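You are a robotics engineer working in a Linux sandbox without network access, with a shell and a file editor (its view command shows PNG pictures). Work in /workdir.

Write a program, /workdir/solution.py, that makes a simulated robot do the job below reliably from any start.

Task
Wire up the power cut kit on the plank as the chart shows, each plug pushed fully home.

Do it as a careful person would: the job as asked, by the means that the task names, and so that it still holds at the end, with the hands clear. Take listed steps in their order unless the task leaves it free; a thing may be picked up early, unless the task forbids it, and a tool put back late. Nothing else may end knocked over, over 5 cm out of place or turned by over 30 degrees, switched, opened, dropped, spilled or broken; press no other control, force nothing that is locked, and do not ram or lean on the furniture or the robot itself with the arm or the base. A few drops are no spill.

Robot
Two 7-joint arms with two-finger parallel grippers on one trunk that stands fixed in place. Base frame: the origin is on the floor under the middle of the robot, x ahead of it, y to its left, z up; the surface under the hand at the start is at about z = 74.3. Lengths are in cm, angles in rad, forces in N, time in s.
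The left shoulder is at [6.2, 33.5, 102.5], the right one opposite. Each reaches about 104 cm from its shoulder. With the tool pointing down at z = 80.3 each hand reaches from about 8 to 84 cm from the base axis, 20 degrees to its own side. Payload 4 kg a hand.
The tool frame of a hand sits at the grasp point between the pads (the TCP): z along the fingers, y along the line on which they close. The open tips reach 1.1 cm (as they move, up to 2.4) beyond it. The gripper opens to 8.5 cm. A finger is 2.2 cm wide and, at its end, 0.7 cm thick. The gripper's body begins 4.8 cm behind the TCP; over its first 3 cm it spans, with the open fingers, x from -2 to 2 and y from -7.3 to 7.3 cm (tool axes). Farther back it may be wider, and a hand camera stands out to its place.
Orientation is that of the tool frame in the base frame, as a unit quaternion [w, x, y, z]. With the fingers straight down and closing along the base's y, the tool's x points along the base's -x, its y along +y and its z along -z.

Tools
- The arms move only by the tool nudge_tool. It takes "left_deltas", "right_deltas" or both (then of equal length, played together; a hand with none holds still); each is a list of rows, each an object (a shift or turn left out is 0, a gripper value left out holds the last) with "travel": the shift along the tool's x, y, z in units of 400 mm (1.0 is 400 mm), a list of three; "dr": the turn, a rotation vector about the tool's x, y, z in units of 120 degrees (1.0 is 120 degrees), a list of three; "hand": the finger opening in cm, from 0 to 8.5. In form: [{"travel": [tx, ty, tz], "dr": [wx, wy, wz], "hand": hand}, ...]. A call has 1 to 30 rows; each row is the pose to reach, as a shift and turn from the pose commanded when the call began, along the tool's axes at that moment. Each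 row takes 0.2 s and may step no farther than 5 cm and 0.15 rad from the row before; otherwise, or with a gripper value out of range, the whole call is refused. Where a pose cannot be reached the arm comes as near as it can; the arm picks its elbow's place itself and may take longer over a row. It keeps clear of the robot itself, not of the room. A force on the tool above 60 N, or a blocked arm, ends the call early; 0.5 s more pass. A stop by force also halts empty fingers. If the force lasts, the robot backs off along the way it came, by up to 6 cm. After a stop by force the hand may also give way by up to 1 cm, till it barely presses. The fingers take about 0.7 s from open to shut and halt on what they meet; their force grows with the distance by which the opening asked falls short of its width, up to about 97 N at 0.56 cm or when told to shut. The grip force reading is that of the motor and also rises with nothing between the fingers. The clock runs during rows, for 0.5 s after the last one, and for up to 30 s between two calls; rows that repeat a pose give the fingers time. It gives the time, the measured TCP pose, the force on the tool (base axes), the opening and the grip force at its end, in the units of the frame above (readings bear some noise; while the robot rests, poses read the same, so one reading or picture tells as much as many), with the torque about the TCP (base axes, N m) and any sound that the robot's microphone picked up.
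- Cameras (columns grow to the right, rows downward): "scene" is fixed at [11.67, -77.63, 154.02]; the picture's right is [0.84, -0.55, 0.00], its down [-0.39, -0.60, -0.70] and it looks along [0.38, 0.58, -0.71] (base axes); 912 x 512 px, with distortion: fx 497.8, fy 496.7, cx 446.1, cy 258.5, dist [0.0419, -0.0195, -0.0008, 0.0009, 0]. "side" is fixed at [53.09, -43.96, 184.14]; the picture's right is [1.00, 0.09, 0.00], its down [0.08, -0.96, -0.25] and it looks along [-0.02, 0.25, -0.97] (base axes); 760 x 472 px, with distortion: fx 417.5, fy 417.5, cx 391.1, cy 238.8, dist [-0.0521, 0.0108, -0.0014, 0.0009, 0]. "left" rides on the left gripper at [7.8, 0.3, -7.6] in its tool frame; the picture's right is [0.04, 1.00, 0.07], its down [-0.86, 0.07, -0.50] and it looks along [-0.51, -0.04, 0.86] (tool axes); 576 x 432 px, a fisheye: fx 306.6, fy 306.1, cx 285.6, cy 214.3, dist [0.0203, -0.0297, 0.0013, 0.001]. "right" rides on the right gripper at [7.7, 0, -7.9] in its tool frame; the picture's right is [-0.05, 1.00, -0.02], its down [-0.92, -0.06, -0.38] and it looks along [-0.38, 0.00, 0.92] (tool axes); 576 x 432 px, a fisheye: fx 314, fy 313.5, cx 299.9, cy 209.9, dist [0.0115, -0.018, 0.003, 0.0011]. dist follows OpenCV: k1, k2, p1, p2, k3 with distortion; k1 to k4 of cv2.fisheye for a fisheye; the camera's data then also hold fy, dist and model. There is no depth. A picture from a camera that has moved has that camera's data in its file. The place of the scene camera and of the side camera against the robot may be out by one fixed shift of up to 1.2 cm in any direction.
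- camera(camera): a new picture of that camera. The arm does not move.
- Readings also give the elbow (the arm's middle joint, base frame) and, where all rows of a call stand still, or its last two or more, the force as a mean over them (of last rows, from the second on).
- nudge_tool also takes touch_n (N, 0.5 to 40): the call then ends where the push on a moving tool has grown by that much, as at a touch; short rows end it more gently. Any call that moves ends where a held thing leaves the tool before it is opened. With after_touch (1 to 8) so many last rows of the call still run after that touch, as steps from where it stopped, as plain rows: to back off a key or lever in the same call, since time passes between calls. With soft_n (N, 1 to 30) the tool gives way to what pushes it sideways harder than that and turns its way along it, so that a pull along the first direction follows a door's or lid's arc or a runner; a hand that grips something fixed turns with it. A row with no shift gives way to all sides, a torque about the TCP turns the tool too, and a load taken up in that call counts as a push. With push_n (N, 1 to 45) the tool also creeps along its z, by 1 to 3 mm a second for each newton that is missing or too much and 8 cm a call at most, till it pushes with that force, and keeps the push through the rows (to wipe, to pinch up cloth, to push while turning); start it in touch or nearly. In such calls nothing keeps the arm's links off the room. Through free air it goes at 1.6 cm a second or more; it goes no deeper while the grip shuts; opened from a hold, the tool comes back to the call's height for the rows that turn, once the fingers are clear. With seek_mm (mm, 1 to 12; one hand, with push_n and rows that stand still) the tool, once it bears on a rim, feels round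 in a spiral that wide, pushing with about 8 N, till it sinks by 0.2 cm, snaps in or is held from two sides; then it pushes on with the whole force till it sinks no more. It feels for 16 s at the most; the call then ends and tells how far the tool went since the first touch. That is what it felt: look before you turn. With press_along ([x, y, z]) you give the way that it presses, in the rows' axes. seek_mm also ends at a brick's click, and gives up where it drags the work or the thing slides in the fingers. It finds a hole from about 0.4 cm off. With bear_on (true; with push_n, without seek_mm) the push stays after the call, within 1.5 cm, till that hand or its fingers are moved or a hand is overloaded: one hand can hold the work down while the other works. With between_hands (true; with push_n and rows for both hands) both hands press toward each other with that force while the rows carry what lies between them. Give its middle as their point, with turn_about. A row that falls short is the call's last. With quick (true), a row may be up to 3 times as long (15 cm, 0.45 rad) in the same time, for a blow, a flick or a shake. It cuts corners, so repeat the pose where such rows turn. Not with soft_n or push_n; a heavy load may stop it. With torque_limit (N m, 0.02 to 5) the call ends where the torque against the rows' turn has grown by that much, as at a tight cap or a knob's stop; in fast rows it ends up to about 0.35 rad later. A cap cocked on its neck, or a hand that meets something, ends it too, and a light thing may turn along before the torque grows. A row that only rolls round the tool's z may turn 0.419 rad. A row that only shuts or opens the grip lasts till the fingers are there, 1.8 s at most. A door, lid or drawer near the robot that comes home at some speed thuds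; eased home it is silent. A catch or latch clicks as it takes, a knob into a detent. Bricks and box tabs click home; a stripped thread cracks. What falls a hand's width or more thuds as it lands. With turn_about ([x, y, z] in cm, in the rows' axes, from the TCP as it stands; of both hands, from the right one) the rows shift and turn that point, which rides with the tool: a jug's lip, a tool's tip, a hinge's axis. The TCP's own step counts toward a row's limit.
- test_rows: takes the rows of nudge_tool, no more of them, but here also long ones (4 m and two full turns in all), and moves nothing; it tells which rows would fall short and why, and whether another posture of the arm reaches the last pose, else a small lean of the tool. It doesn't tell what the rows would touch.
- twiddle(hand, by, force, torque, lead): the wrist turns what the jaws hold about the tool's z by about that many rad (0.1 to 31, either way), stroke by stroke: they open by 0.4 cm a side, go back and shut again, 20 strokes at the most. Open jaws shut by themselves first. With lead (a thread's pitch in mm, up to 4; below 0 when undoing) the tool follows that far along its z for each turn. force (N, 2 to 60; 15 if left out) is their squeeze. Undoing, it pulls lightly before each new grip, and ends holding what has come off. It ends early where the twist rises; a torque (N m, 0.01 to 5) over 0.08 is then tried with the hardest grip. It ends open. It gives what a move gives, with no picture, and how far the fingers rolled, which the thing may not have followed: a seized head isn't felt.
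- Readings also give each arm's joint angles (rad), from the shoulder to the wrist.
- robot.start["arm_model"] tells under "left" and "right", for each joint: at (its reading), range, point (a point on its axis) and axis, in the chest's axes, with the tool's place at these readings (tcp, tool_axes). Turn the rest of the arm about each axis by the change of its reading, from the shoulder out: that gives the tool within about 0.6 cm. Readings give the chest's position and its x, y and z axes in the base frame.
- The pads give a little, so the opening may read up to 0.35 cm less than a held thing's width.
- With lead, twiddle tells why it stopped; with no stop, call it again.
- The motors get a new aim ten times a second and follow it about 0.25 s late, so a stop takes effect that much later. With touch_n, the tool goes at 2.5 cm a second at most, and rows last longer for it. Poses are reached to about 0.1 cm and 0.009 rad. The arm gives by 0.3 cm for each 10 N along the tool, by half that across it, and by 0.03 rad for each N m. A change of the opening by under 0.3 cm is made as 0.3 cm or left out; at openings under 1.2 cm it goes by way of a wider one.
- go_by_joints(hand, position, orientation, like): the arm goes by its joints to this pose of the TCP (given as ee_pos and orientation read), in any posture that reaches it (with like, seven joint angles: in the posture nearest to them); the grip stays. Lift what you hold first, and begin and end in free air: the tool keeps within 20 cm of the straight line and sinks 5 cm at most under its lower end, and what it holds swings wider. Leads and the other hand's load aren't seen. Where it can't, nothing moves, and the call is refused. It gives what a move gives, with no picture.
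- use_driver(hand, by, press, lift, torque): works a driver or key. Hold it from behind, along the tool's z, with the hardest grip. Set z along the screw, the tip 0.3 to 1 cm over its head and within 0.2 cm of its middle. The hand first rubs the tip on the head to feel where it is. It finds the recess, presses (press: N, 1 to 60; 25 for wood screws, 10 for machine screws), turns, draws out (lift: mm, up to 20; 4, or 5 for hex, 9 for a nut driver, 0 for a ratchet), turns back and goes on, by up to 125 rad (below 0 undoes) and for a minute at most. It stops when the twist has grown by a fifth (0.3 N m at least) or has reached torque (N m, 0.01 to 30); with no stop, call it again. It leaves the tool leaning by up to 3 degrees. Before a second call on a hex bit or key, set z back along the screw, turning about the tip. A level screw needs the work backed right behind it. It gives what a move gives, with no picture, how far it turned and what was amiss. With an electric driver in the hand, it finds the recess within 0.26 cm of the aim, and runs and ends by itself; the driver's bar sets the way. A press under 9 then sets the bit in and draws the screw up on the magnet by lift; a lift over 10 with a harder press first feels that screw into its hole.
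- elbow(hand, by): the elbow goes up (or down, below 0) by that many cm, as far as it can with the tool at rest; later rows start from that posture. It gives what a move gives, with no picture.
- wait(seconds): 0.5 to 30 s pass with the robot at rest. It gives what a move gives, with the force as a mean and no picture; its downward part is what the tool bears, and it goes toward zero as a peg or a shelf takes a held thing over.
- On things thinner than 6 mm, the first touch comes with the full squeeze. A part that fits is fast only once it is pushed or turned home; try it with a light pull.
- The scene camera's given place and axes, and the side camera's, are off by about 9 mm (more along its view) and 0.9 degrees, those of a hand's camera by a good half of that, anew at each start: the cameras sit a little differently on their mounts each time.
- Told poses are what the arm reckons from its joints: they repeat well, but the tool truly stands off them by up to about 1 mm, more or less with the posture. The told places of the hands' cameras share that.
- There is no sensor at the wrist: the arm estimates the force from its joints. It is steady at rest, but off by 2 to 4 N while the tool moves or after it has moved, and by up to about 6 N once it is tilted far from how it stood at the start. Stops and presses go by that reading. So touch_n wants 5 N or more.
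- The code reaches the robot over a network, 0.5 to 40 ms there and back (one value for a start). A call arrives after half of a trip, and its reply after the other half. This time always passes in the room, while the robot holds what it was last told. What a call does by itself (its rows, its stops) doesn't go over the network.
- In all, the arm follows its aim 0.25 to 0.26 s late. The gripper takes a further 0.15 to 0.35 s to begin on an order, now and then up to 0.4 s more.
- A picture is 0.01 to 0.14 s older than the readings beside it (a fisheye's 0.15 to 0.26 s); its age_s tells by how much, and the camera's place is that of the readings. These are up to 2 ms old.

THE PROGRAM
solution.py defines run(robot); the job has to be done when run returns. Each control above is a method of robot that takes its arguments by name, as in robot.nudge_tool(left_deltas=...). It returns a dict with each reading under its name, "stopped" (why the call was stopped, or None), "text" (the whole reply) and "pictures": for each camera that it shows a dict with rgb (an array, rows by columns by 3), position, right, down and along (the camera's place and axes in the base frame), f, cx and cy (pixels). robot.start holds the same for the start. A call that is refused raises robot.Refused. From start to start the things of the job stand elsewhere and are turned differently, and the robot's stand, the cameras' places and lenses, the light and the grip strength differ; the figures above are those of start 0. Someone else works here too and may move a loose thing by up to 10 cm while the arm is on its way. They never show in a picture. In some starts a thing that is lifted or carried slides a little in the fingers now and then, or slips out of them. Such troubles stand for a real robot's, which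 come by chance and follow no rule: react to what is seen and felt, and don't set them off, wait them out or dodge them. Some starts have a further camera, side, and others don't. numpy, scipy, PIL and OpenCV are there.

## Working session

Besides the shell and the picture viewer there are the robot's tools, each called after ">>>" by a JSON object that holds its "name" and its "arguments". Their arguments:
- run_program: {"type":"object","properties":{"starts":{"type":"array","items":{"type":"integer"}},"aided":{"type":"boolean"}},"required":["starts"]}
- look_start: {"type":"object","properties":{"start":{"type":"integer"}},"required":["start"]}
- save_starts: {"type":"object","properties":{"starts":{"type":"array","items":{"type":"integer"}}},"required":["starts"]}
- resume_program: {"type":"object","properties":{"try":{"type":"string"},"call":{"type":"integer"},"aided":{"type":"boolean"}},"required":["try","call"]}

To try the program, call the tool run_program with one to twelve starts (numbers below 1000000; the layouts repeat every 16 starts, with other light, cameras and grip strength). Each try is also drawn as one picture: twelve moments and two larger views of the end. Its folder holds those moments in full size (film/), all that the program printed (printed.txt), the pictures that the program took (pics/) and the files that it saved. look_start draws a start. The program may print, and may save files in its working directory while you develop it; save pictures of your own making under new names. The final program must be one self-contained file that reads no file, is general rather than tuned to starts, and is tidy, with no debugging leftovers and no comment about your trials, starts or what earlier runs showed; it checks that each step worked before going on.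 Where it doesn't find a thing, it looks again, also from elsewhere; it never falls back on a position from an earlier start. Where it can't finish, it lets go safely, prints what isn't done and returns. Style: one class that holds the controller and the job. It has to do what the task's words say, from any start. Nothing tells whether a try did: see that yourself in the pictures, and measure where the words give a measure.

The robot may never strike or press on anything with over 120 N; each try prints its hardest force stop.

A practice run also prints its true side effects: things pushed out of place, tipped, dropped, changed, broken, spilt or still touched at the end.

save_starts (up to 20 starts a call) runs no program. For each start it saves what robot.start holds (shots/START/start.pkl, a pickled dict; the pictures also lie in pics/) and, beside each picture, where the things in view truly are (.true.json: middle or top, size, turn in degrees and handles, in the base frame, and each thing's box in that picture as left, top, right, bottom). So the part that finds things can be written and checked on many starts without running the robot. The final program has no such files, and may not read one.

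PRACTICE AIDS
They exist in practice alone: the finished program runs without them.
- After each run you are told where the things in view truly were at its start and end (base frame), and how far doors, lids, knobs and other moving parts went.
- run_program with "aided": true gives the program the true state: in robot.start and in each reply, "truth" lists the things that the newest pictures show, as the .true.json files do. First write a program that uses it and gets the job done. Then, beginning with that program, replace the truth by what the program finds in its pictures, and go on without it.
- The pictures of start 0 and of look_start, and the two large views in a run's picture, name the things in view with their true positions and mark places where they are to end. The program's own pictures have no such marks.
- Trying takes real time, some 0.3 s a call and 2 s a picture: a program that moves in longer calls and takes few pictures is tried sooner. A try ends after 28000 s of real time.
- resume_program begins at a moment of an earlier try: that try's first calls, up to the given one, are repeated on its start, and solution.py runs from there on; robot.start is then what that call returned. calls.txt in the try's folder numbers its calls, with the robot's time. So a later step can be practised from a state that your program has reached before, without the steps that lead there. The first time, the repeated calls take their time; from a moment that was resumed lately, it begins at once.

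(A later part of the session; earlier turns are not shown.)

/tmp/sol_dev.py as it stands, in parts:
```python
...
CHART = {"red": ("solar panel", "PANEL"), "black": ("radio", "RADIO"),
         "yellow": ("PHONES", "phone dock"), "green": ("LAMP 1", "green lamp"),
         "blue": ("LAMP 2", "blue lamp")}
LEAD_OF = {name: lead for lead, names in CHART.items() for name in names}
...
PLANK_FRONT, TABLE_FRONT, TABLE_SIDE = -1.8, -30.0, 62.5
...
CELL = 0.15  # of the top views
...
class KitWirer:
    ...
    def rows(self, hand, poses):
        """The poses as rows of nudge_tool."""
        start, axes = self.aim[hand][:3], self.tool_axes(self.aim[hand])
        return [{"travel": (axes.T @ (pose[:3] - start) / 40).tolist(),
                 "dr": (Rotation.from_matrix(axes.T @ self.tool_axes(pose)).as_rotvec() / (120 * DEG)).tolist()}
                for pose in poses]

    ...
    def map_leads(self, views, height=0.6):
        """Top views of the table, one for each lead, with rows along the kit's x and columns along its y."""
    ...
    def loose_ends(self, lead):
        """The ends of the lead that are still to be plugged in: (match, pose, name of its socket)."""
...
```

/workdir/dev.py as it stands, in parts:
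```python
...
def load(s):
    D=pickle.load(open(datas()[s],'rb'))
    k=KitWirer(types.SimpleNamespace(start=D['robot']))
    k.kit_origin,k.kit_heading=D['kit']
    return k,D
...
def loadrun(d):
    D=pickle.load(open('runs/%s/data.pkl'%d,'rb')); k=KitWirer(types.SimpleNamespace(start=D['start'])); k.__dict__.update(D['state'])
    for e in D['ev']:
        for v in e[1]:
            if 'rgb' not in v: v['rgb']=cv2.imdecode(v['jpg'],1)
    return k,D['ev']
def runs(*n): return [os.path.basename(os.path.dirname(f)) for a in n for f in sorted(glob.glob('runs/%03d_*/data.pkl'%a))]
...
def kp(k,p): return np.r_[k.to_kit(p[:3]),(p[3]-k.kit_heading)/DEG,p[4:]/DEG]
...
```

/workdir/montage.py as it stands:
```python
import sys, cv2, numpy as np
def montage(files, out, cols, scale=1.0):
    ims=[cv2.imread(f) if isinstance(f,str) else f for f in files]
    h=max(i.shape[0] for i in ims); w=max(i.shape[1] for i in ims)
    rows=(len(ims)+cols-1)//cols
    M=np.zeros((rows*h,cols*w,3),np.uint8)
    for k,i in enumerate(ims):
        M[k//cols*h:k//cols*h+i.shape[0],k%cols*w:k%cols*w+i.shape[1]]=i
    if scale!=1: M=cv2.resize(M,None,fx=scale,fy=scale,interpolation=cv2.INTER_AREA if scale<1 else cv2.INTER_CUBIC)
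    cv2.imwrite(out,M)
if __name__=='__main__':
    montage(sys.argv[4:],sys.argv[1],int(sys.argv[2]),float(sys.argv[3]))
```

>>> {"name": "run_program", "arguments": {"starts": [64,65,66,67,68,69,70,71]}}

```text
start 64: the program ran to its end; ended at 2064 s after 1102 calls; force stops 0; side effects: none; picture: runs/033_start64/film.png
truly, at the start (base frame, cm): red lead middle [58.9, 4.6, 74.5]; red plug middle [58.2, -6.3, 74.9], turned -156.0 degrees; red plug middle [60.3, -8.2, 74.9], turned -177.0 degrees; black lead middle [53.2, 20.4, 74.6]; black plug middle [43.1, 13.0, 74.8], turned 117.0 degrees; black plug middle [54.5, 12.5, 74.8], turned 162.0 degrees; yellow lead middle [44.3, -6.9, 74.6]; yellow plug middle [48.7, 4.1, 74.8], turned -33.0 degrees; yellow plug middle [47.5, -0.3, 74.8], turned -14.0 degrees; green lead middle [52.8, -50.4, 74.6]; green plug middle [42.2, -54.4, 74.9], turned 131.0 degrees; green plug middle [46.1, -60.6, 74.9], turned 118.0 degrees; blue lead middle [43.9, -18.2, 74.6]; blue plug middle [48.3, -6.2, 74.9], turned -30.0 degrees; blue plug middle [53.8, -10.3, 74.9], turned -79.0 degrees
truly, at the end (base frame, cm): red lead middle [58.9, 12.4, 76.4]; red plug middle [65.3, -3.6, 79.0], turned -99.0 degrees; red plug middle [69.6, 24.5, 79.0], turned -98.0 degrees; black lead middle [61.0, 3.0, 77.8]; black plug middle [64.6, -8.0, 79.0], turned -101.0 degrees; black plug middle [67.5, 11.2, 78.9], turned -98.0 degrees; yellow lead middle [57.1, -22.4, 78.4]; yellow plug middle [63.9, -12.6, 79.0], turned -97.0 degrees; yellow plug middle [61.0, -31.8, 79.0], turned -99.0 degrees; green lead middle [52.3, -28.6, 76.5]; green plug middle [59.4, -42.1, 79.0], turned -100.0 degrees; green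 plug middle [63.3, -17.0, 79.0], turned -97.0 degrees; blue lead middle [51.0, -35.4, 76.4]; blue plug middle [62.6, -21.4, 79.0], turned -98.0 degrees; blue plug middle [57.9, -52.0, 79.0], turned -100.0 degrees

start 65: the program ran to its end; ended at 1305 s after 722 calls; force stops 0; side effects: none; picture: runs/033_start65/film.png
truly, at the start (base frame, cm): red lead middle [51.2, 53.5, 73.8]; red plug middle [54.4, 44.6, 73.7], turned -139.0 degrees; red plug middle [54.7, 40.4, 73.8], turned -161.0 degrees; black lead middle [42.8, 42.4, 73.3]; black plug middle [41.3, 30.4, 73.6], turned -173.0 degrees; black plug middle [51.8, 36.6, 73.6], turned -144.0 degrees; yellow lead middle [42.6, 9.7, 73.3]; yellow plug middle [43.4, 19.4, 73.6], turned -24.0 degrees; yellow plug middle [49.0, 18.4, 73.6], turned -32.0 degrees; green lead middle [68.1, -15.3, 73.3]; green plug middle [64.6, -24.1, 73.7], turned -168.0 degrees; green plug middle [72.0, -28.7, 73.7], turned -174.0 degrees; blue lead middle [67.9, -4.0, 73.4]; blue plug middle [56.1, 1.1, 73.7], turned 82.0 degrees; blue plug middle [64.9, 8.7, 73.7], turned 38.0 degrees
truly, at the end (base frame, cm): red lead middle [52.6, 44.5, 75.5]; red plug middle [64.4, 32.2, 77.8], turned -80.0 degrees; red plug middle [59.3, 60.1, 77.7], turned -79.0 degrees; black lead middle [55.1, 35.9, 75.7]; black plug middle [65.2, 27.7, 77.8], turned -80.0 degrees; black plug middle [61.6, 46.9, 77.7], turned -80.0 degrees; yellow lead middle [63.4, 11.8, 76.1]; yellow plug middle [66.0, 23.2, 77.8], turned -78.0 degrees; yellow plug middle [69.5, 4.1, 77.8], turned -79.0 degrees; green lead middle [63.9, 5.3, 75.1]; green plug middle [71.4, -6.2, 77.7], turned 101.0 degrees; green plug middle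 [66.8, 18.9, 77.8], turned -80.0 degrees; blue lead middle [66.3, -2.9, 75.0]; blue plug middle [67.6, 14.4, 77.8], turned 101.0 degrees; blue plug middle [73.2, -16.0, 77.8], turned -81.0 degrees

start 66: the program ran to its end; ended at 1494 s after 795 calls; force stops 0; side effects: none; picture: runs/033_start66/film.png
truly, at the start (base frame, cm): red lead middle [59.2, 5.3, 73.6]; red plug middle [52.9, -5.7, 73.9], turned 150.0 degrees; red plug middle [60.8, -6.9, 73.9], turned -168.0 degrees; black lead middle [54.9, 13.6, 73.5]; black plug middle [47.7, 6.8, 73.8], turned 145.0 degrees; black plug middle [50.3, 4.4, 73.8], turned 148.0 degrees; yellow lead middle [58.5, -27.0, 73.5]; yellow plug middle [54.3, -17.8, 73.8], turned 12.0 degrees; yellow plug middle [58.6, -16.9, 73.8], turned 12.0 degrees; green lead middle [40.5, -28.8, 73.6]; green plug middle [35.0, -42.3, 73.9], turned 157.0 degrees; green plug middle [47.4, -36.7, 73.9], turned 170.0 degrees; blue lead middle [53.4, -40.8, 73.5]; blue plug middle [50.7, -29.0, 73.9], turned 5.0 degrees; blue plug middle [53.5, -27.4, 73.9], turned 1.0 degrees
truly, at the end (base frame, cm): red lead middle [65.1, 7.1, 75.6]; red plug middle [70.6, -8.9, 78.0], turned -105.0 degrees; red plug middle [77.6, 18.6, 78.0], turned -103.0 degrees; black lead middle [63.8, -1.8, 76.1]; black plug middle [69.5, -13.3, 78.0], turned -105.0 degrees; black plug middle [74.3, 5.6, 78.0], turned -104.0 degrees; yellow lead middle [59.3, -26.2, 76.6]; yellow plug middle [68.4, -17.7, 78.0], turned -104.0 degrees; yellow plug middle [63.7, -36.6, 78.1], turned -104.0 degrees; green lead middle [58.6, -32.5, 77.2]; green plug middle [61.1, -46.8, 78.0], turned -106.0 degrees; green plug middle [67.3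, -22.1, 78.0], turned -104.0 degrees; blue lead middle [53.9, -39.3, 75.5]; blue plug middle [66.2, -26.5, 78.0], turned -103.0 degrees; blue plug middle [58.6, -56.4, 78.0], turned -108.0 degrees

start 67: the program ran to its end; ended at 1942 s after 1117 calls; force stops 0; side effects: kit yellow lead a on the floor; kit yellow lead b on the floor; picture: runs/033_start67/film.png
truly, at the start (base frame, cm): red lead middle [62.3, 30.0, 75.0]; red plug middle [58.8, 18.7, 75.4], turned 167.0 degrees; red plug middle [69.7, 18.1, 75.4], turned -156.0 degrees; black lead middle [56.0, 10.2, 75.0]; black plug middle [56.1, -0.8, 75.3], turned -155.0 degrees; black plug middle [64.2, 3.6, 75.3], turned -161.0 degrees; yellow lead middle [49.0, -13.7, 75.2]; yellow plug middle [40.6, -9.1, 75.3], turned 37.0 degrees; yellow plug middle [44.8, -3.2, 75.3], turned 31.0 degrees; green lead middle [49.7, -23.1, 75.2]; green plug middle [50.1, -30.2, 75.4], turned 166.0 degrees; green plug middle [42.9, -34.9, 75.4], turned 165.0 degrees; blue lead middle [63.1, -19.9, 75.0]; blue plug middle [61.8, -6.5, 75.4], turned -4.0 degrees; blue plug middle [63.1, -8.0, 75.4], turned 2.0 degrees
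truly, at the end (base frame, cm): red lead middle [62.2, 18.9, 76.8]; red plug middle [69.3, 3.7, 79.3], turned -97.0 degrees; red plug middle [73.3, 32.1, 79.3], turned -98.0 degrees; black lead middle [66.7, 10.5, 79.0]; black plug middle [68.9, -0.6, 79.4], turned -102.0 degrees; black plug middle [71.4, 18.6, 79.4], turned -95.0 degrees; yellow lead middle [28.2, -4.7, 2.7]; yellow plug middle [39.7, -5.4, 1.3], turned -115.0 degrees; yellow plug middle [27.5, -17.3, 1.3], turned -178.0 degrees; green lead middle [57.4, -20.7, 77.1]; green plug middle [64.3, -34.8, 79.4], turned -98.0 degrees; green plug middle [67.8, -9.5, 79.4], turned -97.0 degrees; blue lead middle [55.8, -28.4, 76.9]; blue plug middle [67.2, -13.9, 79.4], turned -97.0 degrees; blue plug middle [63.0, -44.7, 79.4], turned -98.0 degrees
Not done: the yellow lead is not home in the socket PHONES.
Not done: the yellow lead is not home in the socket phone dock.

start 68: the program ran to its end; ended at 1315 s after 721 calls; force stops 0; side effects: none; picture: runs/033_start68/film.png
truly, at the start (base frame, cm): red lead middle [55.7, 25.4, 73.7]; red plug middle [54.9, 13.0, 74.0], turned -173.0 degrees; red plug middle [59.3, 13.5, 74.0], turned -173.0 degrees; black lead middle [50.1, 25.0, 73.7]; black plug middle [44.3, 16.6, 73.8], turned 153.0 degrees; black plug middle [48.1, 15.2, 73.8], turned 160.0 degrees; yellow lead middle [58.2, -14.6, 73.7]; yellow plug middle [60.7, -6.8, 73.8], turned 16.0 degrees; yellow plug middle [57.6, -4.1, 73.8], turned -11.0 degrees; green lead middle [56.9, -38.4, 74.1]; green plug middle [49.1, -42.5, 74.2], turned 132.0 degrees; green plug middle [52.4, -50.5, 74.0], turned 170.0 degrees; blue lead middle [59.6, -31.4, 73.7]; blue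 plug middle [51.6, -22.1, 74.0], turned 66.0 degrees; blue plug middle [64.1, -17.7, 74.0], turned -16.0 degrees
truly, at the end (base frame, cm): red lead middle [59.7, 21.0, 75.5]; red plug middle [69.1, 6.7, 78.0], turned -89.0 degrees; red plug middle [68.4, 35.1, 78.0], turned -87.0 degrees; black lead middle [62.6, 11.6, 76.7]; black plug middle [69.2, 2.2, 78.0], turned -90.0 degrees; black plug middle [68.7, 21.7, 78.0], turned -88.0 degrees; yellow lead middle [61.6, -12.0, 75.6]; yellow plug middle [69.4, -2.3, 78.0], turned -87.0 degrees; yellow plug middle [69.9, -21.8, 78.0], turned -89.0 degrees; green lead middle [62.6, -20.2, 76.5]; green plug middle [70.2, -32.3, 78.0], turned 92.0 degrees; green plug middle [69.5, -6.8, 78.0], turned -88.0 degrees; blue lead middle [62.3, -26.5, 75.3]; blue plug middle [69.6, -11.3, 78.0], turned -88.0 degrees; blue plug middle [70.5, -42.3, 78.0], turned -89.0 degrees

start 69: the program ran to its end; ended at 2341 s after 1328 calls; force stops 0; side effects: none; picture: runs/033_start69/film.png
truly, at the start (base frame, cm): red lead middle [57.4, 29.2, 74.7]; red plug middle [65.0, 17.4, 74.8], turned -162.0 degrees; red plug middle [65.7, 24.6, 74.8], turned -158.0 degrees; black lead middle [52.1, 33.6, 74.5]; black plug middle [46.1, 28.0, 74.7], turned 134.0 degrees; black plug middle [47.2, 23.4, 74.7], turned 142.0 degrees; yellow lead middle [53.7, 4.2, 74.5]; yellow plug middle [46.8, 11.0, 74.7], turned 16.0 degrees; yellow plug middle [56.1, 16.0, 74.7], turned -4.0 degrees; green lead middle [52.9, -33.5, 74.6]; green plug middle [48.4, -45.8, 74.8], turned 179.0 degrees; green plug middle [63.0, -42.3, 74.8], turned -146.0 degrees; blue lead middle [54.5, -25.1, 74.6]; blue plug middle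 [53.4, -12.5, 74.8], turned -10.0 degrees; blue plug middle [58.8, -12.6, 74.8], turned -19.0 degrees
truly, at the end (base frame, cm): red lead middle [62.7, 26.4, 76.9]; red plug middle [68.3, 11.9, 78.9], turned 93.0 degrees; red plug middle [67.2, 40.5, 78.9], turned 37.0 degrees; black lead middle [60.6, 17.8, 77.4]; black plug middle [68.4, 7.5, 78.9], turned -90.0 degrees; black plug middle [67.6, 27.1, 78.9], turned 90.0 degrees; yellow lead middle [60.6, -7.3, 77.2]; yellow plug middle [68.6, 3.1, 78.9], turned -88.0 degrees; yellow plug middle [69.3, -16.4, 78.9], turned -88.0 degrees; green lead middle [62.8, -16.1, 77.9]; green plug middle [69.7, -26.9, 78.8], turned -5.0 degrees; green plug middle [68.8, -1.4, 78.8], turned -86.0 degrees; blue lead middle [63.8, -19.3, 77.3]; blue plug middle [69.0, -5.8, 78.8], turned -88.0 degrees; blue plug middle [70.1, -36.8, 78.9], turned -90.0 degrees

start 70: the program ran to its end; ended at 1871 s after 989 calls; force stops 0; side effects: none; picture: runs/033_start70/film.png
truly, at the start (base frame, cm): red lead middle [49.9, 39.9, 75.1]; red plug middle [54.8, 26.4, 75.4], turned -152.0 degrees; red plug middle [58.0, 33.6, 75.4], turned -168.0 degrees; black lead middle [45.7, 38.3, 75.2]; black plug middle [44.2, 29.3, 75.2], turned -167.0 degrees; black plug middle [46.6, 27.6, 75.2], turned 173.0 degrees; yellow lead middle [48.2, 12.3, 75.0]; yellow plug middle [53.8, 19.9, 75.2], turned -8.0 degrees; yellow plug middle [58.1, 14.6, 75.2], turned -71.0 degrees; green lead middle [54.7, -21.1, 75.1]; green plug middle [57.7, -32.6, 75.4], turned -169.0 degrees; green plug middle [56.0, -31.9, 75.4], turned -176.0 degrees; blue lead middle [63.8, -15.0, 75.0]; blue plug middle [53.9, -5.6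, 75.4], turned 30.0 degrees; blue plug middle [64.8, -2.0, 75.4], turned 59.0 degrees
truly, at the end (base frame, cm): red lead middle [58.5, 31.6, 76.9]; red plug middle [68.0, 17.7, 79.4], turned -90.0 degrees; red plug middle [67.6, 46.0, 79.5], turned -88.0 degrees; black lead middle [59.7, 22.7, 77.1]; black plug middle [68.1, 13.1, 79.4], turned -89.0 degrees; black plug middle [67.8, 32.6, 79.5], turned -88.0 degrees; yellow lead middle [60.1, -1.4, 77.2]; yellow plug middle [68.2, 8.5, 79.5], turned -86.0 degrees; yellow plug middle [68.6, -10.9, 79.5], turned -90.0 degrees; green lead middle [60.5, -9.0, 77.9]; green plug middle [68.3, 4.0, 79.4], turned -89.0 degrees; green plug middle [68.8, -21.4, 79.5], turned 177.0 degrees; blue lead middle [63.1, -15.8, 77.7]; blue plug middle [68.4, -0.6, 79.5], turned -88.0 degrees; blue plug middle [68.9, -31.4, 79.4], turned -89.0 degrees

start 71: the program ran to its end; ended at 1250 s after 696 calls; force stops 0; side effects: none; picture: runs/033_start71/film.png
truly, at the start (base frame, cm): red lead middle [58.1, 41.6, 75.2]; red plug middle [54.1, 37.3, 75.6], turned 173.0 degrees; red plug middle [56.8, 28.0, 75.6], turned -142.0 degrees; black lead middle [35.5, 41.6, 75.0]; black plug middle [40.1, 31.9, 75.4], turned -120.0 degrees; black plug middle [44.8, 37.9, 75.4], turned -139.0 degrees; yellow lead middle [46.3, 4.6, 75.4]; yellow plug middle [41.0, 12.9, 75.4], turned 27.0 degrees; yellow plug middle [45.5, 14.8, 75.4], turned 10.0 degrees; green lead middle [54.6, -17.4, 75.2]; green plug middle [49.0, -29.2, 75.6], turned 136.0 degrees; green plug middle [55.4, -25.1, 75.6], turned 118.0 degrees; blue lead middle [50.7, 4.3, 75.2]; blue plug middle [49.4, 17.5, 75.6], turned 4.0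 degrees; blue plug middle [54.1, 16.4, 75.6], turned -12.0 degrees
truly, at the end (base frame, cm): red lead middle [59.5, 43.2, 77.2]; red plug middle [63.1, 55.7, 79.5], turned -84.0 degrees; red plug middle [66.2, 27.2, 79.5], turned -85.0 degrees; black lead middle [57.4, 31.9, 77.4]; black plug middle [66.7, 22.8, 79.5], turned -84.0 degrees; black plug middle [64.5, 42.3, 79.6], turned -83.0 degrees; yellow lead middle [60.0, 7.8, 77.4]; yellow plug middle [67.2, 18.4, 79.5], turned -84.0 degrees; yellow plug middle [69.3, -0.9, 79.6], turned -84.0 degrees; green lead middle [64.8, 1.6, 78.3]; green plug middle [70.3, -11.3, 79.6], turned -86.0 degrees; green plug middle [67.6, 14.1, 79.5], turned -83.0 degrees; blue lead middle [60.4, -6.8, 77.1]; blue plug middle [68.1, 9.7, 79.5], turned -83.0 degrees; blue plug middle [71.4, -21.3, 79.6], turned -85.0 degrees
```

View /workdir/runs/033_start67/film.png

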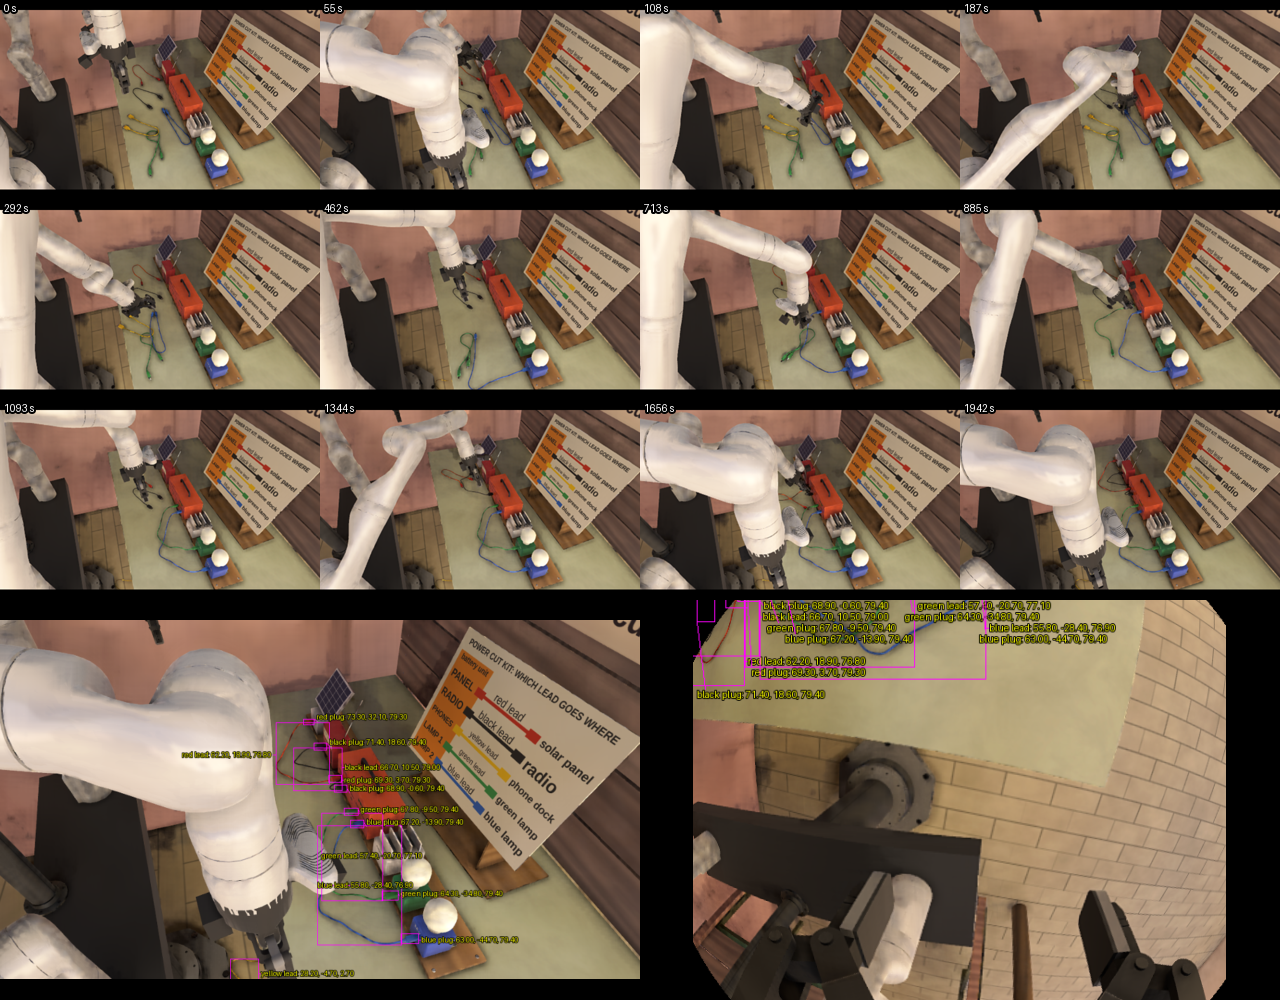

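```bash
cd /workdir && ls runs/033_start67 && ls runs/033_start67/pics | wc -l && ls runs/033_start67/pics | head -5 && head -c 1500 runs/033_start67/calls.txt; grep -n -i "thud" runs/033_start67/calls.txt | head; cat dev.py | head -60; cat sv.py
```

```text
calls.txt
film
film.png
pics
printed.txt
solution.py
486
000_left.json
000_left.png
000_right.json
000_right.png
000_scene.json
1 6.6 s go_by_joints
2 13.6 s go_by_joints
3 17.8 s nudge_tool
4 19.0 s wait
5 19.0 s camera
6 21.4 s nudge_tool
7 25.3 s nudge_tool
8 29.0 s nudge_tool
9 30.2 s wait
10 30.2 s camera
11 33.5 s nudge_tool
12 34.8 s wait
13 34.8 s camera
14 36.5 s nudge_tool
15 37.7 s wait
16 37.7 s camera
17 39.2 s nudge_tool
18 40.5 s wait
19 40.5 s camera
20 43.4 s nudge_tool
21 47.0 s nudge_tool
22 50.3 s nudge_tool
23 51.5 s wait
24 51.5 s camera
25 54.8 s nudge_tool
26 59.5 s nudge_tool
27 64.0 s nudge_tool
28 65.2 s wait
29 65.2 s camera
30 70.0 s nudge_tool
31 73.8 s nudge_tool
32 75.0 s wait
33 75.0 s camera
34 76.7 s nudge_tool
35 77.9 s wait
36 78.0 s camera
37 80.2 s nudge_tool
38 84.5 s nudge_tool
39 87.0 s nudge_tool
40 93.8 s go_by_joints
41 96.3 s nudge_tool
42 98.6 s nudge_tool
43 99.8 s wait
44 99.8 s camera
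45 103.6 s nudge_tool
46 104.8 s wait
47 104.8 s camera
48 107.9 s nudge_tool
49 109.2 s wait
50 109.2 s camera
51 114.3 s nudge_tool
52 115.5 s wait
53 115.5 s camera
54 117.2 s nudge_tool
55 118.5 s wait
56 118.5 s camera
57 120.2 s nudge_tool
58 122.9 s nudge_tool
59 124.1 s wait
60 124.1 s camera
61 126.0 s nudge_tool
62 127.2 s wait
63 127.2 s camera
64 131.8 s nudge_tool
65 135.1 s go_by_joints
66 138.3 s nudge_tool
67 142.4 s nudge_tool
68 146.2 s nudge_tool
69 147.4 s wait
70 147.4 s camera
71 148.8 s nudge_tool
72 152.9 s nudge_tool
73 154.1 s wait
74 154.1 s camera
75 157.6 s nudge_tool
76 160.7 s nudge_tool
77 165.5 s go_by_joints
78 168.6 s nudge_tool
79 169.8import pickle, glob, numpy as np, cv2, types, os
from montage import montage
np.set_printoptions(precision=2,suppress=True,linewidth=200)
src=''.join(open(f).read() for f in sorted(glob.glob('src/[0-9]*.py')))
open('/tmp/sol_dev.py','w').write(src)
exec(compile(src,'/tmp/sol_dev.py','exec'))
def datas():
    return {int(d.split('start')[1].split('/')[0]):d for d in sorted(glob.glob('runs/00[78]_start*/data.pkl'))}
def load(s):
    D=pickle.load(open(datas()[s],'rb'))
    k=KitWirer(types.SimpleNamespace(start=D['robot']))
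    k.kit_origin,k.kit_heading=D['kit']
    return k,D
def bgr(v): return np.ascontiguousarray(v['rgb'][...,::-1])
SLACK=.1
ALL=(0,17,2,19,4,21,6,23,8,25,10,27,12,29,14,31)
def loadfit(s):
    k,D=load(s); f='/tmp/fit%d.pkl'%s
    if not os.path.exists(f):
        k.fit_sockets(D['cal']); k.table=np.median([t['foot_top_z'][0] for t in D['truth'] if t['name'].endswith('plug')]); k.kit_origin[2]=k.table
        pickle.dump({a:getattr(k,a) for a in ('scale','kit_heading','table','kit_origin','mount_error','socket') if hasattr(k,a)},open(f,'wb'))
    k.__dict__.update(pickle.load(open(f,'rb')))
    c=lambda v:k.corrected(v,k.mount_error[v['camera']])
    D['survey']=[c(v) for v in D['survey']]; D['cal']=[c(v) for v in D['cal']]; D['close']=[(t,[c(v) for v in vs]) for t,vs in D['close']]
    return k,D
def loadrun(d):
    D=pickle.load(open('runs/%s/data.pkl'%d,'rb')); k=KitWirer(types.SimpleNamespace(start=D['start'])); k.__dict__.update(D['state'])
    for e in D['ev']:
        for v in e[1]:
            if 'rgb' not in v: v['rgb']=cv2.imdecode(v['jpg'],1)
    return k,D['ev']
def runs(*n): return [os.path.basename(os.path.dirname(f)) for a in n for f in sorted(glob.glob('runs/%03d_*/data.pkl'%a))]
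def near(v,p,lead):
    T=[t for t in v['truth'] if t['name'].startswith(lead)]
    if not T: return None
    t=min(T,key=lambda t:np.linalg.norm(np.array(t['centre'])-p[:3])); return np.r_[t['centre'],(t['yaw']+90)*DEG,(t['tilt']-90)*DEG,0]
def kp(k,p): return np.r_[k.to_kit(p[:3]),(p[3]-k.kit_heading)/DEG,p[4:]/DEG]
def ortho(k,V,c=.14,U=(62,-62)):
    x=np.arange(6,-36,-c); u=np.arange(U[0],U[1],-c)
    P=k.to_base(np.stack(np.broadcast_arrays(x[:,None],u[None],.5),-1)); best=np.zeros(P.shape[:2]); out=np.zeros(P.shape,np.uint8)
    for v in V:
        im=k.sample(v,bgr(v),P); d=1/np.linalg.norm(P-v['place'],axis=2)*k.sample(v,(~k.hand_mask(v)).astype(np.float32),P)
        out[d>best]=im[d>best]; best=np.maximum(best,d)
    return out
def crop(k,v,p,r=50,z=2):
    c=k.project(v,p[:3]); im=cv2.resize(cv2.getRectSubPix(bgr(v),(2*r,2*r),tuple(map(float,c))),None,fx=z,fy=z,interpolation=cv2.INTER_CUBIC)
    return im,lambda P:((k.project(v,P)-c+r)*z).astype(int)
from dev import *
import sys
ims=[]
for a in sys.argv[1:]:
    d,ns,*u=a.split(':'); ns=list(map(int,ns.split(','))); k,ev=loadrun(d); n=-1; U=(float(u[0])+30,float(u[0])-30) if u else (60,-60); c=.16
    px=lambda p:(int((U[0]-k.to_kit(p[:3])[1])/c),int((6-k.to_kit(p[:3])[0])/c))
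    for e in ev:
        if e[0]=='survey':
            n+=1
            if n in ns: im=ortho(k,e[1],c,U); im=(255*(im/255.)**.75).astype(np.uint8); cv2.putText(im,'%s/%d'%(d[9:],n),(2,255),0,.5,(0,255,255),1); ims.append(im)
        if e[0]=='shift' and n in ns and e[5]: cv2.arrowedLine(im,px(e[5][1]),px(e[5][3]),(255,255,255),1)
        if e[0]=='close' and n in ns: cv2.circle(im,px(e[3]),16,(255,255,255),1)
montage(ims,'v/a.png',4 if u else 2)
```

```bash
cd /workdir && awk '$2>110 && $2<480' runs/033_start67/calls.txt | awk '{printf "%s:%s:%s ", $1,$2,substr($4,1,3)}'; echo; ls runs/033_start67/pics | grep png | sed -n 20,85p | tr '\n' ' '; cat runs/033_start67/pics/030_*.json; cat montage.py
```

```text
51:114.3:nud 52:115.5:wai 53:115.5:cam 54:117.2:nud 55:118.5:wai 56:118.5:cam 57:120.2:nud 58:122.9:nud 59:124.1:wai 60:124.1:cam 61:126.0:nud 62:127.2:wai 63:127.2:cam 64:131.8:nud 65:135.1:go_ 66:138.3:nud 67:142.4:nud 68:146.2:nud 69:147.4:wai 70:147.4:cam 71:148.8:nud 72:152.9:nud 73:154.1:wai 74:154.1:cam 75:157.6:nud 76:160.7:nud 77:165.5:go_ 78:168.6:nud 79:169.8:wai 80:169.8:cam 81:173.1:nud 82:174.3:wai 83:174.4:cam 84:177.1:nud 85:178.4:wai 86:179.9:nud 87:181.4:nud 88:186.9:nud 89:195.9:nud 90:197.0:nud 91:198.2:wai 92:199.7:nud 93:203.5:nud 94:206.2:nud 95:207.4:wai 96:207.4:cam 97:209.4:nud 98:210.6:wai 99:210.6:cam 100:212.3:nud 101:215.0:nud 102:216.2:wai 103:216.2:cam 104:218.3:nud 105:219.5:wai 106:219.5:cam 107:224.1:nud 108:227.4:nud 109:230.7:nud 110:234.2:nud 111:235.4:wai 112:235.4:cam 113:237.4:nud 114:238.7:wai 115:238.7:cam 116:242.0:nud 117:243.2:wai 118:243.2:cam 119:247.6:nud 120:248.8:wai 121:250.3:nud 122:251.8:nud 123:252.5:nud 124:254.0:nud 125:255.6:nud 126:256.8:nud 127:258.0:nud 128:258.7:nud 129:260.0:nud 130:261.1:nud 131:262.3:wai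 132:263.6:nud 133:268.3:nud 134:271.6:nud 135:272.8:wai 136:272.8:cam 137:274.6:nud 138:275.8:wai 139:275.8:cam 140:277.5:nud 141:280.2:nud 142:281.4:wai 143:281.4:cam 144:283.3:nud 145:284.6:wai 146:284.6:cam 147:289.1:nud 148:292.4:nud 149:295.8:nud 150:299.7:nud 151:300.9:wai 152:301.0:cam 153:303.8:nud 154:305.1:wai 155:305.1:cam 156:308.4:nud 157:309.6:wai 158:309.6:cam 159:313.8:nud 160:315.0:wai 161:316.5:nud 162:318.0:nud 163:318.7:nud 164:319.9:nud 165:321.0:nud 166:322.2:nud 167:323.4:nud 168:324.1:nud 169:325.6:nud 170:326.7:nud 171:327.9:wai 172:329.2:nud 173:333.1:nud 174:336.2:nud 175:337.4:wai 176:337.4:cam 177:339.3:nud 178:340.5:wai 179:340.6:cam 180:342.3:nud 181:344.9:nud 182:346.2:wai 183:346.2:cam 184:348.2:nud 185:349.5:wai 186:349.5:cam 187:353.9:nud 188:357.3:nud 189:360.9:nud 190:364.4:nud 191:365.6:wai 192:365.6:cam 193:367.9:nud 194:369.1:wai 195:369.1:cam 196:372.6:nud 197:373.8:wai 198:373.8:cam 199:378.4:nud 200:381.9:nud 201:385.4:go_ 202:388.8:nud 203:390.0:wai 204:390.0:cam 205:391.9:nud 206:393.4:nud 207:394.5:nud 208:415.1:nud 209:417.7:elb 210:418.9:wai 211:420.2:nud 212:423.9:nud 213:424.6:nud 214:425.4:nud 215:429.1:nud 216:429.8:nud 217:430.5:nud 218:431.6:nud 219:432.8:wai 220:434.3:nud 221:436.8:nud 222:438.3:nud 223:440.6:nud 224:443.1:nud 225:449.0:go_ 226:451.4:nud 227:453.5:nud 228:454.8:wai 229:454.8:cam 230:456.3:nud 231:457.5:wai 232:457.5:cam 233:460.3:nud 234:461.5:wai 235:461.5:cam 236:463.4:nud 237:464.7:wai 238:464.7:cam 239:466.6:nud 240:469.2:nud 241:470.4:wai 242:470.4:cam 243:472.3:nud 244:473.6:wai 245:473.6:cam 246:478.0:nud 
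082_left.png 091_right.png 096_right.png 1000_left.png 1003_left.png 1006_left.png 1009_left.png 1013_right.png 1016_right.png 1020_left.png 1023_left.png 1026_left.png 103_right.png 1040_right.png 1044_right.png 1048_left.png 1051_left.png 1054_left.png 1057_left.png 1060_left.png 1063_left.png 107_right.png 1085_left.png 1089_left.png 1092_left.png 1095_left.png 1099_right.png 1102_right.png 1105_right.png 1108_right.png 1111_right.png 1115_left.png 1118_left.png 1121_left.png 1124_left.png 1127_left.png 1130_left.png 1133_left.png 1136_left.png 1139_left.png 1143_right.png 1146_right.png 1149_right.png 1152_right.png 1155_right.png 1158_right.png 1161_right.png 1164_right.png 1167_right.png 1170_right.png 1173_right.png 1177_right.png 1180_right.png 1183_right.png 123_right.png 126_right.png 130_left.png 134_left.png 141_right.png 144_right.png 147_right.png 167_right.png 171_right.png 175_left.png 178_left.png 185_right.png import sys, cv2, numpy as np
def montage(files, out, cols, scale=1.0):
    ims=[cv2.imread(f) if isinstance(f,str) else f for f in files]
    h=max(i.shape[0] for i in ims); w=max(i.shape[1] for i in ims)
    rows=(len(ims)+cols-1)//cols
    M=np.zeros((rows*h,cols*w,3),np.uint8)
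    for k,i in enumerate(ims):
        M[k//cols*h:k//cols*h+i.shape[0],k%cols*w:k%cols*w+i.shape[1]]=i
    if scale!=1: M=cv2.resize(M,None,fx=scale,fy=scale,interpolation=cv2.INTER_AREA if scale<1 else cv2.INTER_CUBIC)
    cv2.imwrite(out,M)
if __name__=='__main__':
    montage(sys.argv[4:],sys.argv[1],int(sys.argv[2]),float(sys.argv[3]))cat: 'runs/033_start67/pics/030_*.json': No such file or directory
```

```bash
cd /workdir && cat > p67.py <<'E'
import glob,sys,cv2,re
from montage import montage
d=sys.argv[1]
calls=[l.split() for l in open(d+'/calls.txt')]
cams=[int(c[0]) for c in calls if c[3]=='camera']
pics=sorted([f for f in glob.glob(d+'/pics/*.png') if '/000_' not in f],key=lambda f:int(f.split('/')[-1].split('_')[0]))
print(len(cams),len(pics))
M=dict(zip(cams,pics)); ims=[]
for c in map(int,sys.argv[2].split(',')):
    im=cv2.imread(M[c]); cv2.putText(im,str(c),(5,30),0,1,(0,255,255),2); ims.append(im)
montage(ims,'v/a.png',int(sys.argv[3]),float(sys.argv[4]))
E
python3 p67.py runs/033_start67 53,56,96,103,136,143,176,183,192,195,198,204,235,238,242,245 4 .65
```

```text
239 239
```

View /workdir/v/a.png

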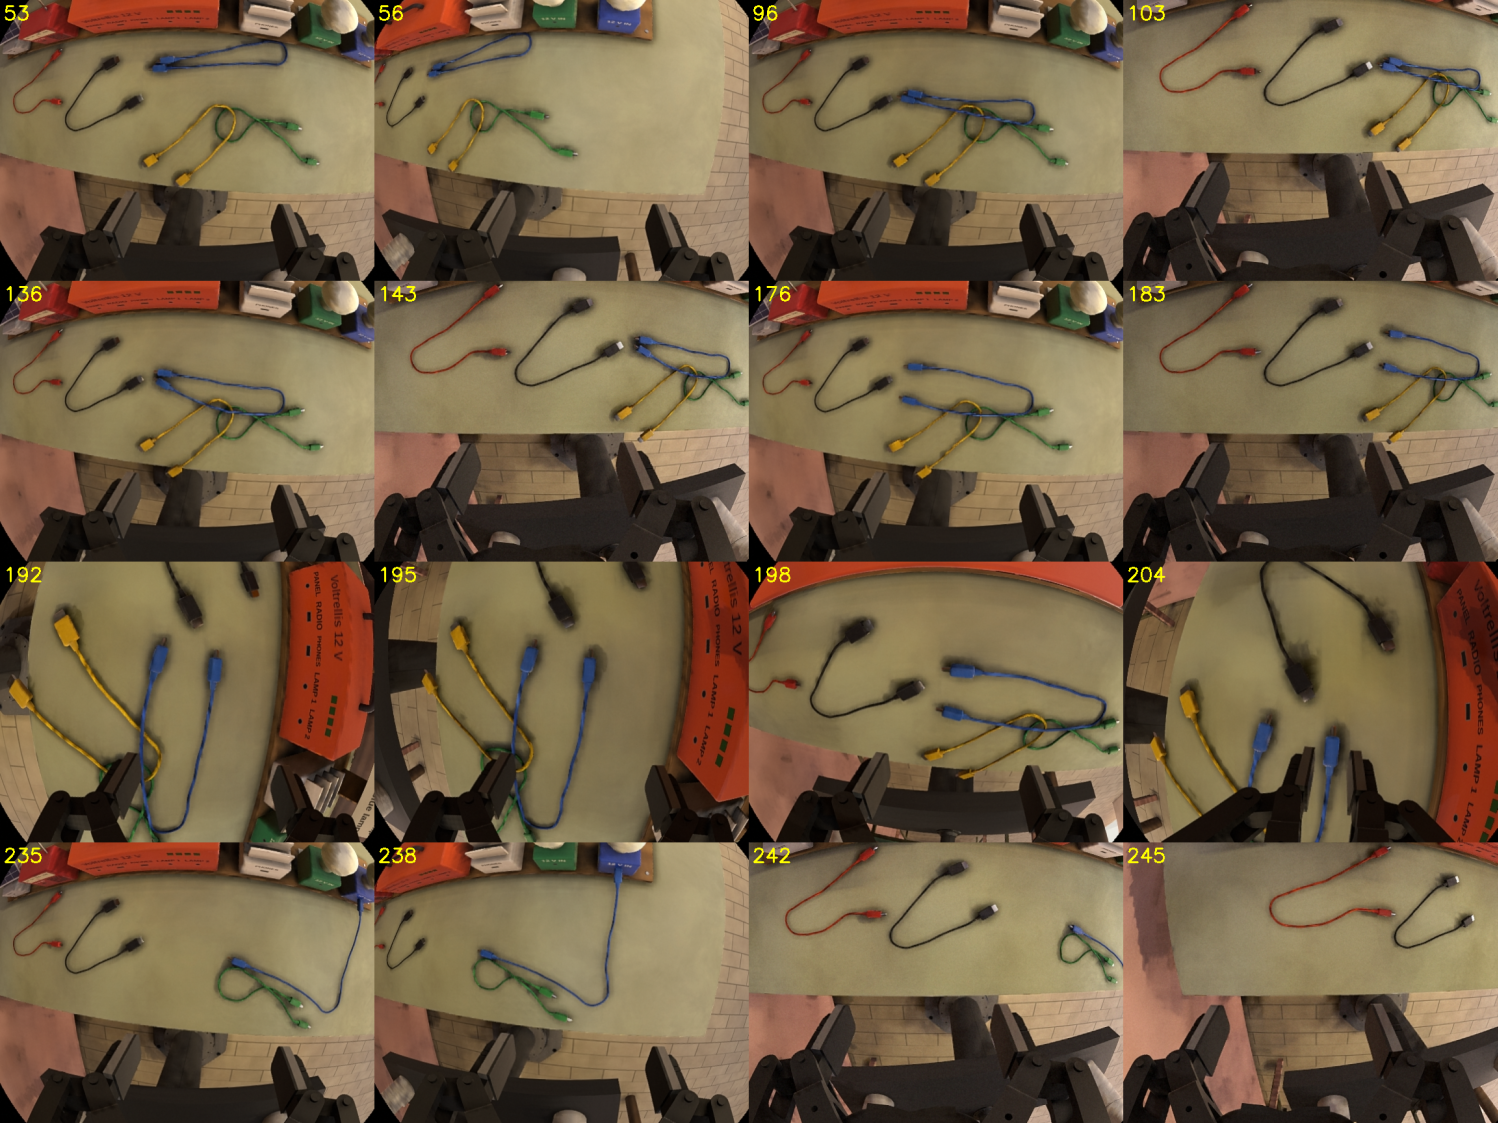

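```bash
cd /workdir && nproc && cat > st_edge.py <<'E'
from dev import *
import sys
from multiprocessing import Pool
def one(d):
    f='/tmp/edge_%s.pkl'%d
    if os.path.exists(f): return pickle.load(open(f,'rb'))
    k,ev=loadrun(d); out=[]
    names={}
    for l in open('runs/%s/log.txt'%d):
        if l.startswith('====='):
            w=l.split('[')[0].split(); names[int(w[1])]=' '.join(w[2:-1])
    n=-1
    for e in ev:
        if e[0]!='survey': continue
        n+=1
        k.views=e[1]; k.plugged=e[2] if isinstance(e[2],dict) else dict.fromkeys(e[2],0); k.maps=k.map_leads(k.views)
        R={}
        for lead in CHART:
            m=k.maps[lead]>(0.5 if lead=='black' else 0.3)
            r,c=np.nonzero(m); x=TABLE_FRONT-3+r*CELL; y=-TABLE_SIDE+c*CELL
            R[lead]=dict(pts=np.c_[x,y][::3],ends=[(a,kp(k,p),nm) for a,p,nm in k.loose_ends(lead)])
        out.append((n,names.get(n),set(k.plugged),R))
        for v in e[1]: v.pop('leads',None); v.pop('rgb',None)
    pickle.dump((d,out),open(f,'wb'))
    return d,out
if __name__=='__main__':
    D=runs(*range(24,33)); print(len(D))
    with Pool(4) as p: R=p.map(one,D,1)
    pickle.dump(R,open('/tmp/edge_all.pkl','wb'))
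E
time OMP_NUM_THREADS=1 python3 st_edge.py
```

```text
2
28
real	5m19.516s
user	9m43.065s
sys	0m5.731s
```

```bash
cd /workdir && cat > st_edge2.py <<'E'
from dev import *
R=pickle.load(open('/tmp/edge_all.pkl','rb'))
first=[];rows=[]
for d,out in R:
    def ext(r):
        p=r['pts']; 
        return (-np.percentile(p[:,0],1) if len(p) else np.nan), max([-e[1][0] for e in r['ends']],default=np.nan), (-p[:,0].mean() if len(p) else np.nan)
    first.append([ext(out[0][3][l])[:2] for l in CHART])
    for a,b in zip(out,out[1:]):
        for l in CHART:
            if a[2]&set(CHART[l]) or b[2]&set(CHART[l]) or a[1] is None: continue
            ea,eb=ext(a[3][l]),ext(b[3][l])
            if max(np.subtract(eb,ea))>1.5: rows.append((d,a[0],a[1],l,LEAD_OF[a[1]]==l,len(b[2])-len(a[2]),np.round(ea,1),np.round(eb,1)))
first=np.array(first)
print('start: outermost pt',np.sort(first[...,0].ravel())[::-1][:50].round(0))
print('start: outermost plug',np.sort(first[...,1].ravel())[::-1][:50].round(0))
for r in rows:
    if not r[4] or r[7][0]>26: print(*r)
E
python3 st_edge2.py
```

```text
Traceback (most recent call last):
  File "/workdir/st_edge2.py", line 8, in <module>
    first.append([ext(out[0][3][l])[:2] for l in CHART])
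                      ~~~^^^
IndexError: list index out of range
```

```bash
cd /workdir && sed -i 's/^for d,out in R:/for d,out in [r for r in R if r[1]]:/' st_edge2.py && python3 st_edge2.py
```

```text
start: outermost pt [30. 30. 30. 30. 30. 30. 30. 30. 30. 30. 30. 30. 30. 30. 30. 30. 30. 30. 30. 30. 30. 30. 30. 30. 30. 30. 30. 30. 30. 30. 30. 30. 29. 29. 29. 29. 28. 28. 28. 28. 28. 28. 27. 27. 27. 27. 27. 27. 27.
 26.]
start: outermost plug [29. 28. 28. 28. 28. 28. 27. 27. 27. 26. 26. 26. 26. 26. 26. 26. 26. 25. 25. 25. 25. 25. 24. 24. 24. 24. 24. 24. 24. 24. 23. 23. 23. 23. 23. 23. 23. 23. 23. 22. 22. 22. 21. 21. 21. 21. 21. 20. 20.
 20.]
025_start12 0 PHONES blue False 1 [10.7 10.1  5.9] [13.  12.3  7.6]
026_start32 3 LAMP 2 yellow False 1 [16.4 15.6 13. ] [18.5 15.8 14.4]
026_start32 8 solar panel black False 0 [27.  25.6 17.8] [29.8 25.6 18.9]
026_start33 1 blue lamp green False 1 [12.  11.4  6.7] [13.7 13.   6.8]
026_start33 7 PANEL red True 0 [30.   9.4 10.9] [29.8 14.6 18.3]
026_start34 0 solar panel black False 1 [29.8 27.3 23.7] [29.8 27.8 26.3]
026_start34 0 solar panel blue False 1 [16.4 15.7 11.4] [18.3 15.7 11.6]
026_start35 1 blue lamp blue True 0 [15.4 13.1 13.5] [26.1 18.2 20.7]
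026_start35 2 LAMP 1 black False 1 [25.  14.1 13.4] [28.3 14.1 13.3]
026_start35 4 phone dock black False 1 [25.5 14.1 13.1] [27.8 14.1 12.5]
026_start35 6 blue lamp blue True 0 [18.  17.2 13.7] [26.4 20.2 22. ]
026_start35 8 blue lamp blue True 0 [24.3 15.3 18. ] [27.9 20.2 22.5]
026_start35 12 PANEL black False 1 [20.1 14.1 12.7] [29.8 14.1 13.4]
026_start35 19 blue lamp blue True 0 [24.  13.2 16.7] [29.7 13.8 20. ]
026_start35 20 blue lamp blue True 0 [29.7 13.8 20. ] [29.6 28.6 21.6]
026_start36 2 PHONES black False 1 [27.1 25.8 20.6] [29.8 25.9 20.2]
026_start37 0 blue lamp green False 1 [23.8 23.2 17.4] [28.5 25.5 20.8]
026_start37 2 green lamp red False 1 [19.   4.1  9. ] [29.8  4.1  9.2]
026_start37 6 solar panel red True 0 [19.   4.1  8.9] [29.8 11.3 12.1]
026_start38 13 green lamp green True 0 [22.2 15.3 16.7] [26.5 17.7 19.6]
026_start38 15 green lamp green True 0 [22.5 11.7 14.7] [29.1 17.1 19.8]
026_start38 18 green lamp green True 0 [27.6 10.7 14.3] [29.6 12.8 16.5]
026_start38 24 LAMP 1 green True 0 [29.2 12.9 15.6] [29.  15.3 18.2]
027_start35 1 LAMP 2 black False 1 [25.5 14.1 12.8] [27.3 14.1 13.1]
030_start42 0 solar panel green False 0 [26.7 16.  18.3] [28.6 16.  17.8]
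030_start42 1 PANEL black False 1 [22.6 12.9 14.6] [24.6 12.9 15.1]
030_start42 4 RADIO green False 1 [27.5 16.  17.8] [29.6 16.  18.4]
030_start42 5 blue lamp green False 1 [29.6 16.  18.4] [28.2 19.1 20.3]
030_start45 2 LAMP 2 green False 1 [13.1 12.4  7.4] [14.  13.4 10. ]
030_start45 4 LAMP 1 black False 1 [22.4 21.1 14.7] [26.1 21.  14.8]
032_start51 4 LAMP 2 black False 1 [25.5 14.1 12.5] [29.  14.1 12.6]
032_start51 7 phone dock black False 1 [20.4 14.1 11.7] [27.4 14.2 12.2]
032_start57 6 blue lamp green False 1 [14.1 13.5  9.5] [18.5 13.2 12.1]
032_start57 7 LAMP 2 green False 0 [18.5 13.2 12.1] [25.8 12.6 15.2]
032_start58 0 solar panel red True 0 [29.8 12.7 10. ] [29.8 19.6 18.7]
032_start58 6 blue lamp green False 1 [29.6 16.  20.7] [29.5 19.4 22.7]
032_start59 8 phone dock blue False 1 [18.  17.2 12.1] [23.5 20.4 15.1]
032_start62 0 solar panel red True 0 [29.9 13.  10.7] [29.8 15.4 19.3]
032_start62 5 radio black True 0 [29.8 10.5 10.8] [29.8 15.7 16. ]
032_start63 16 blue lamp green False 0 [24.8 20.8 18.8] [29.4 20.7 20.3]
032_start63 20 blue lamp green False 0 [24.9 20.7 18.9] [29.7 20.8 20.4]
032_start63 23 phone dock blue False 1 [18.6  5.6 10.1] [18.8 11.2 11.1]
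```

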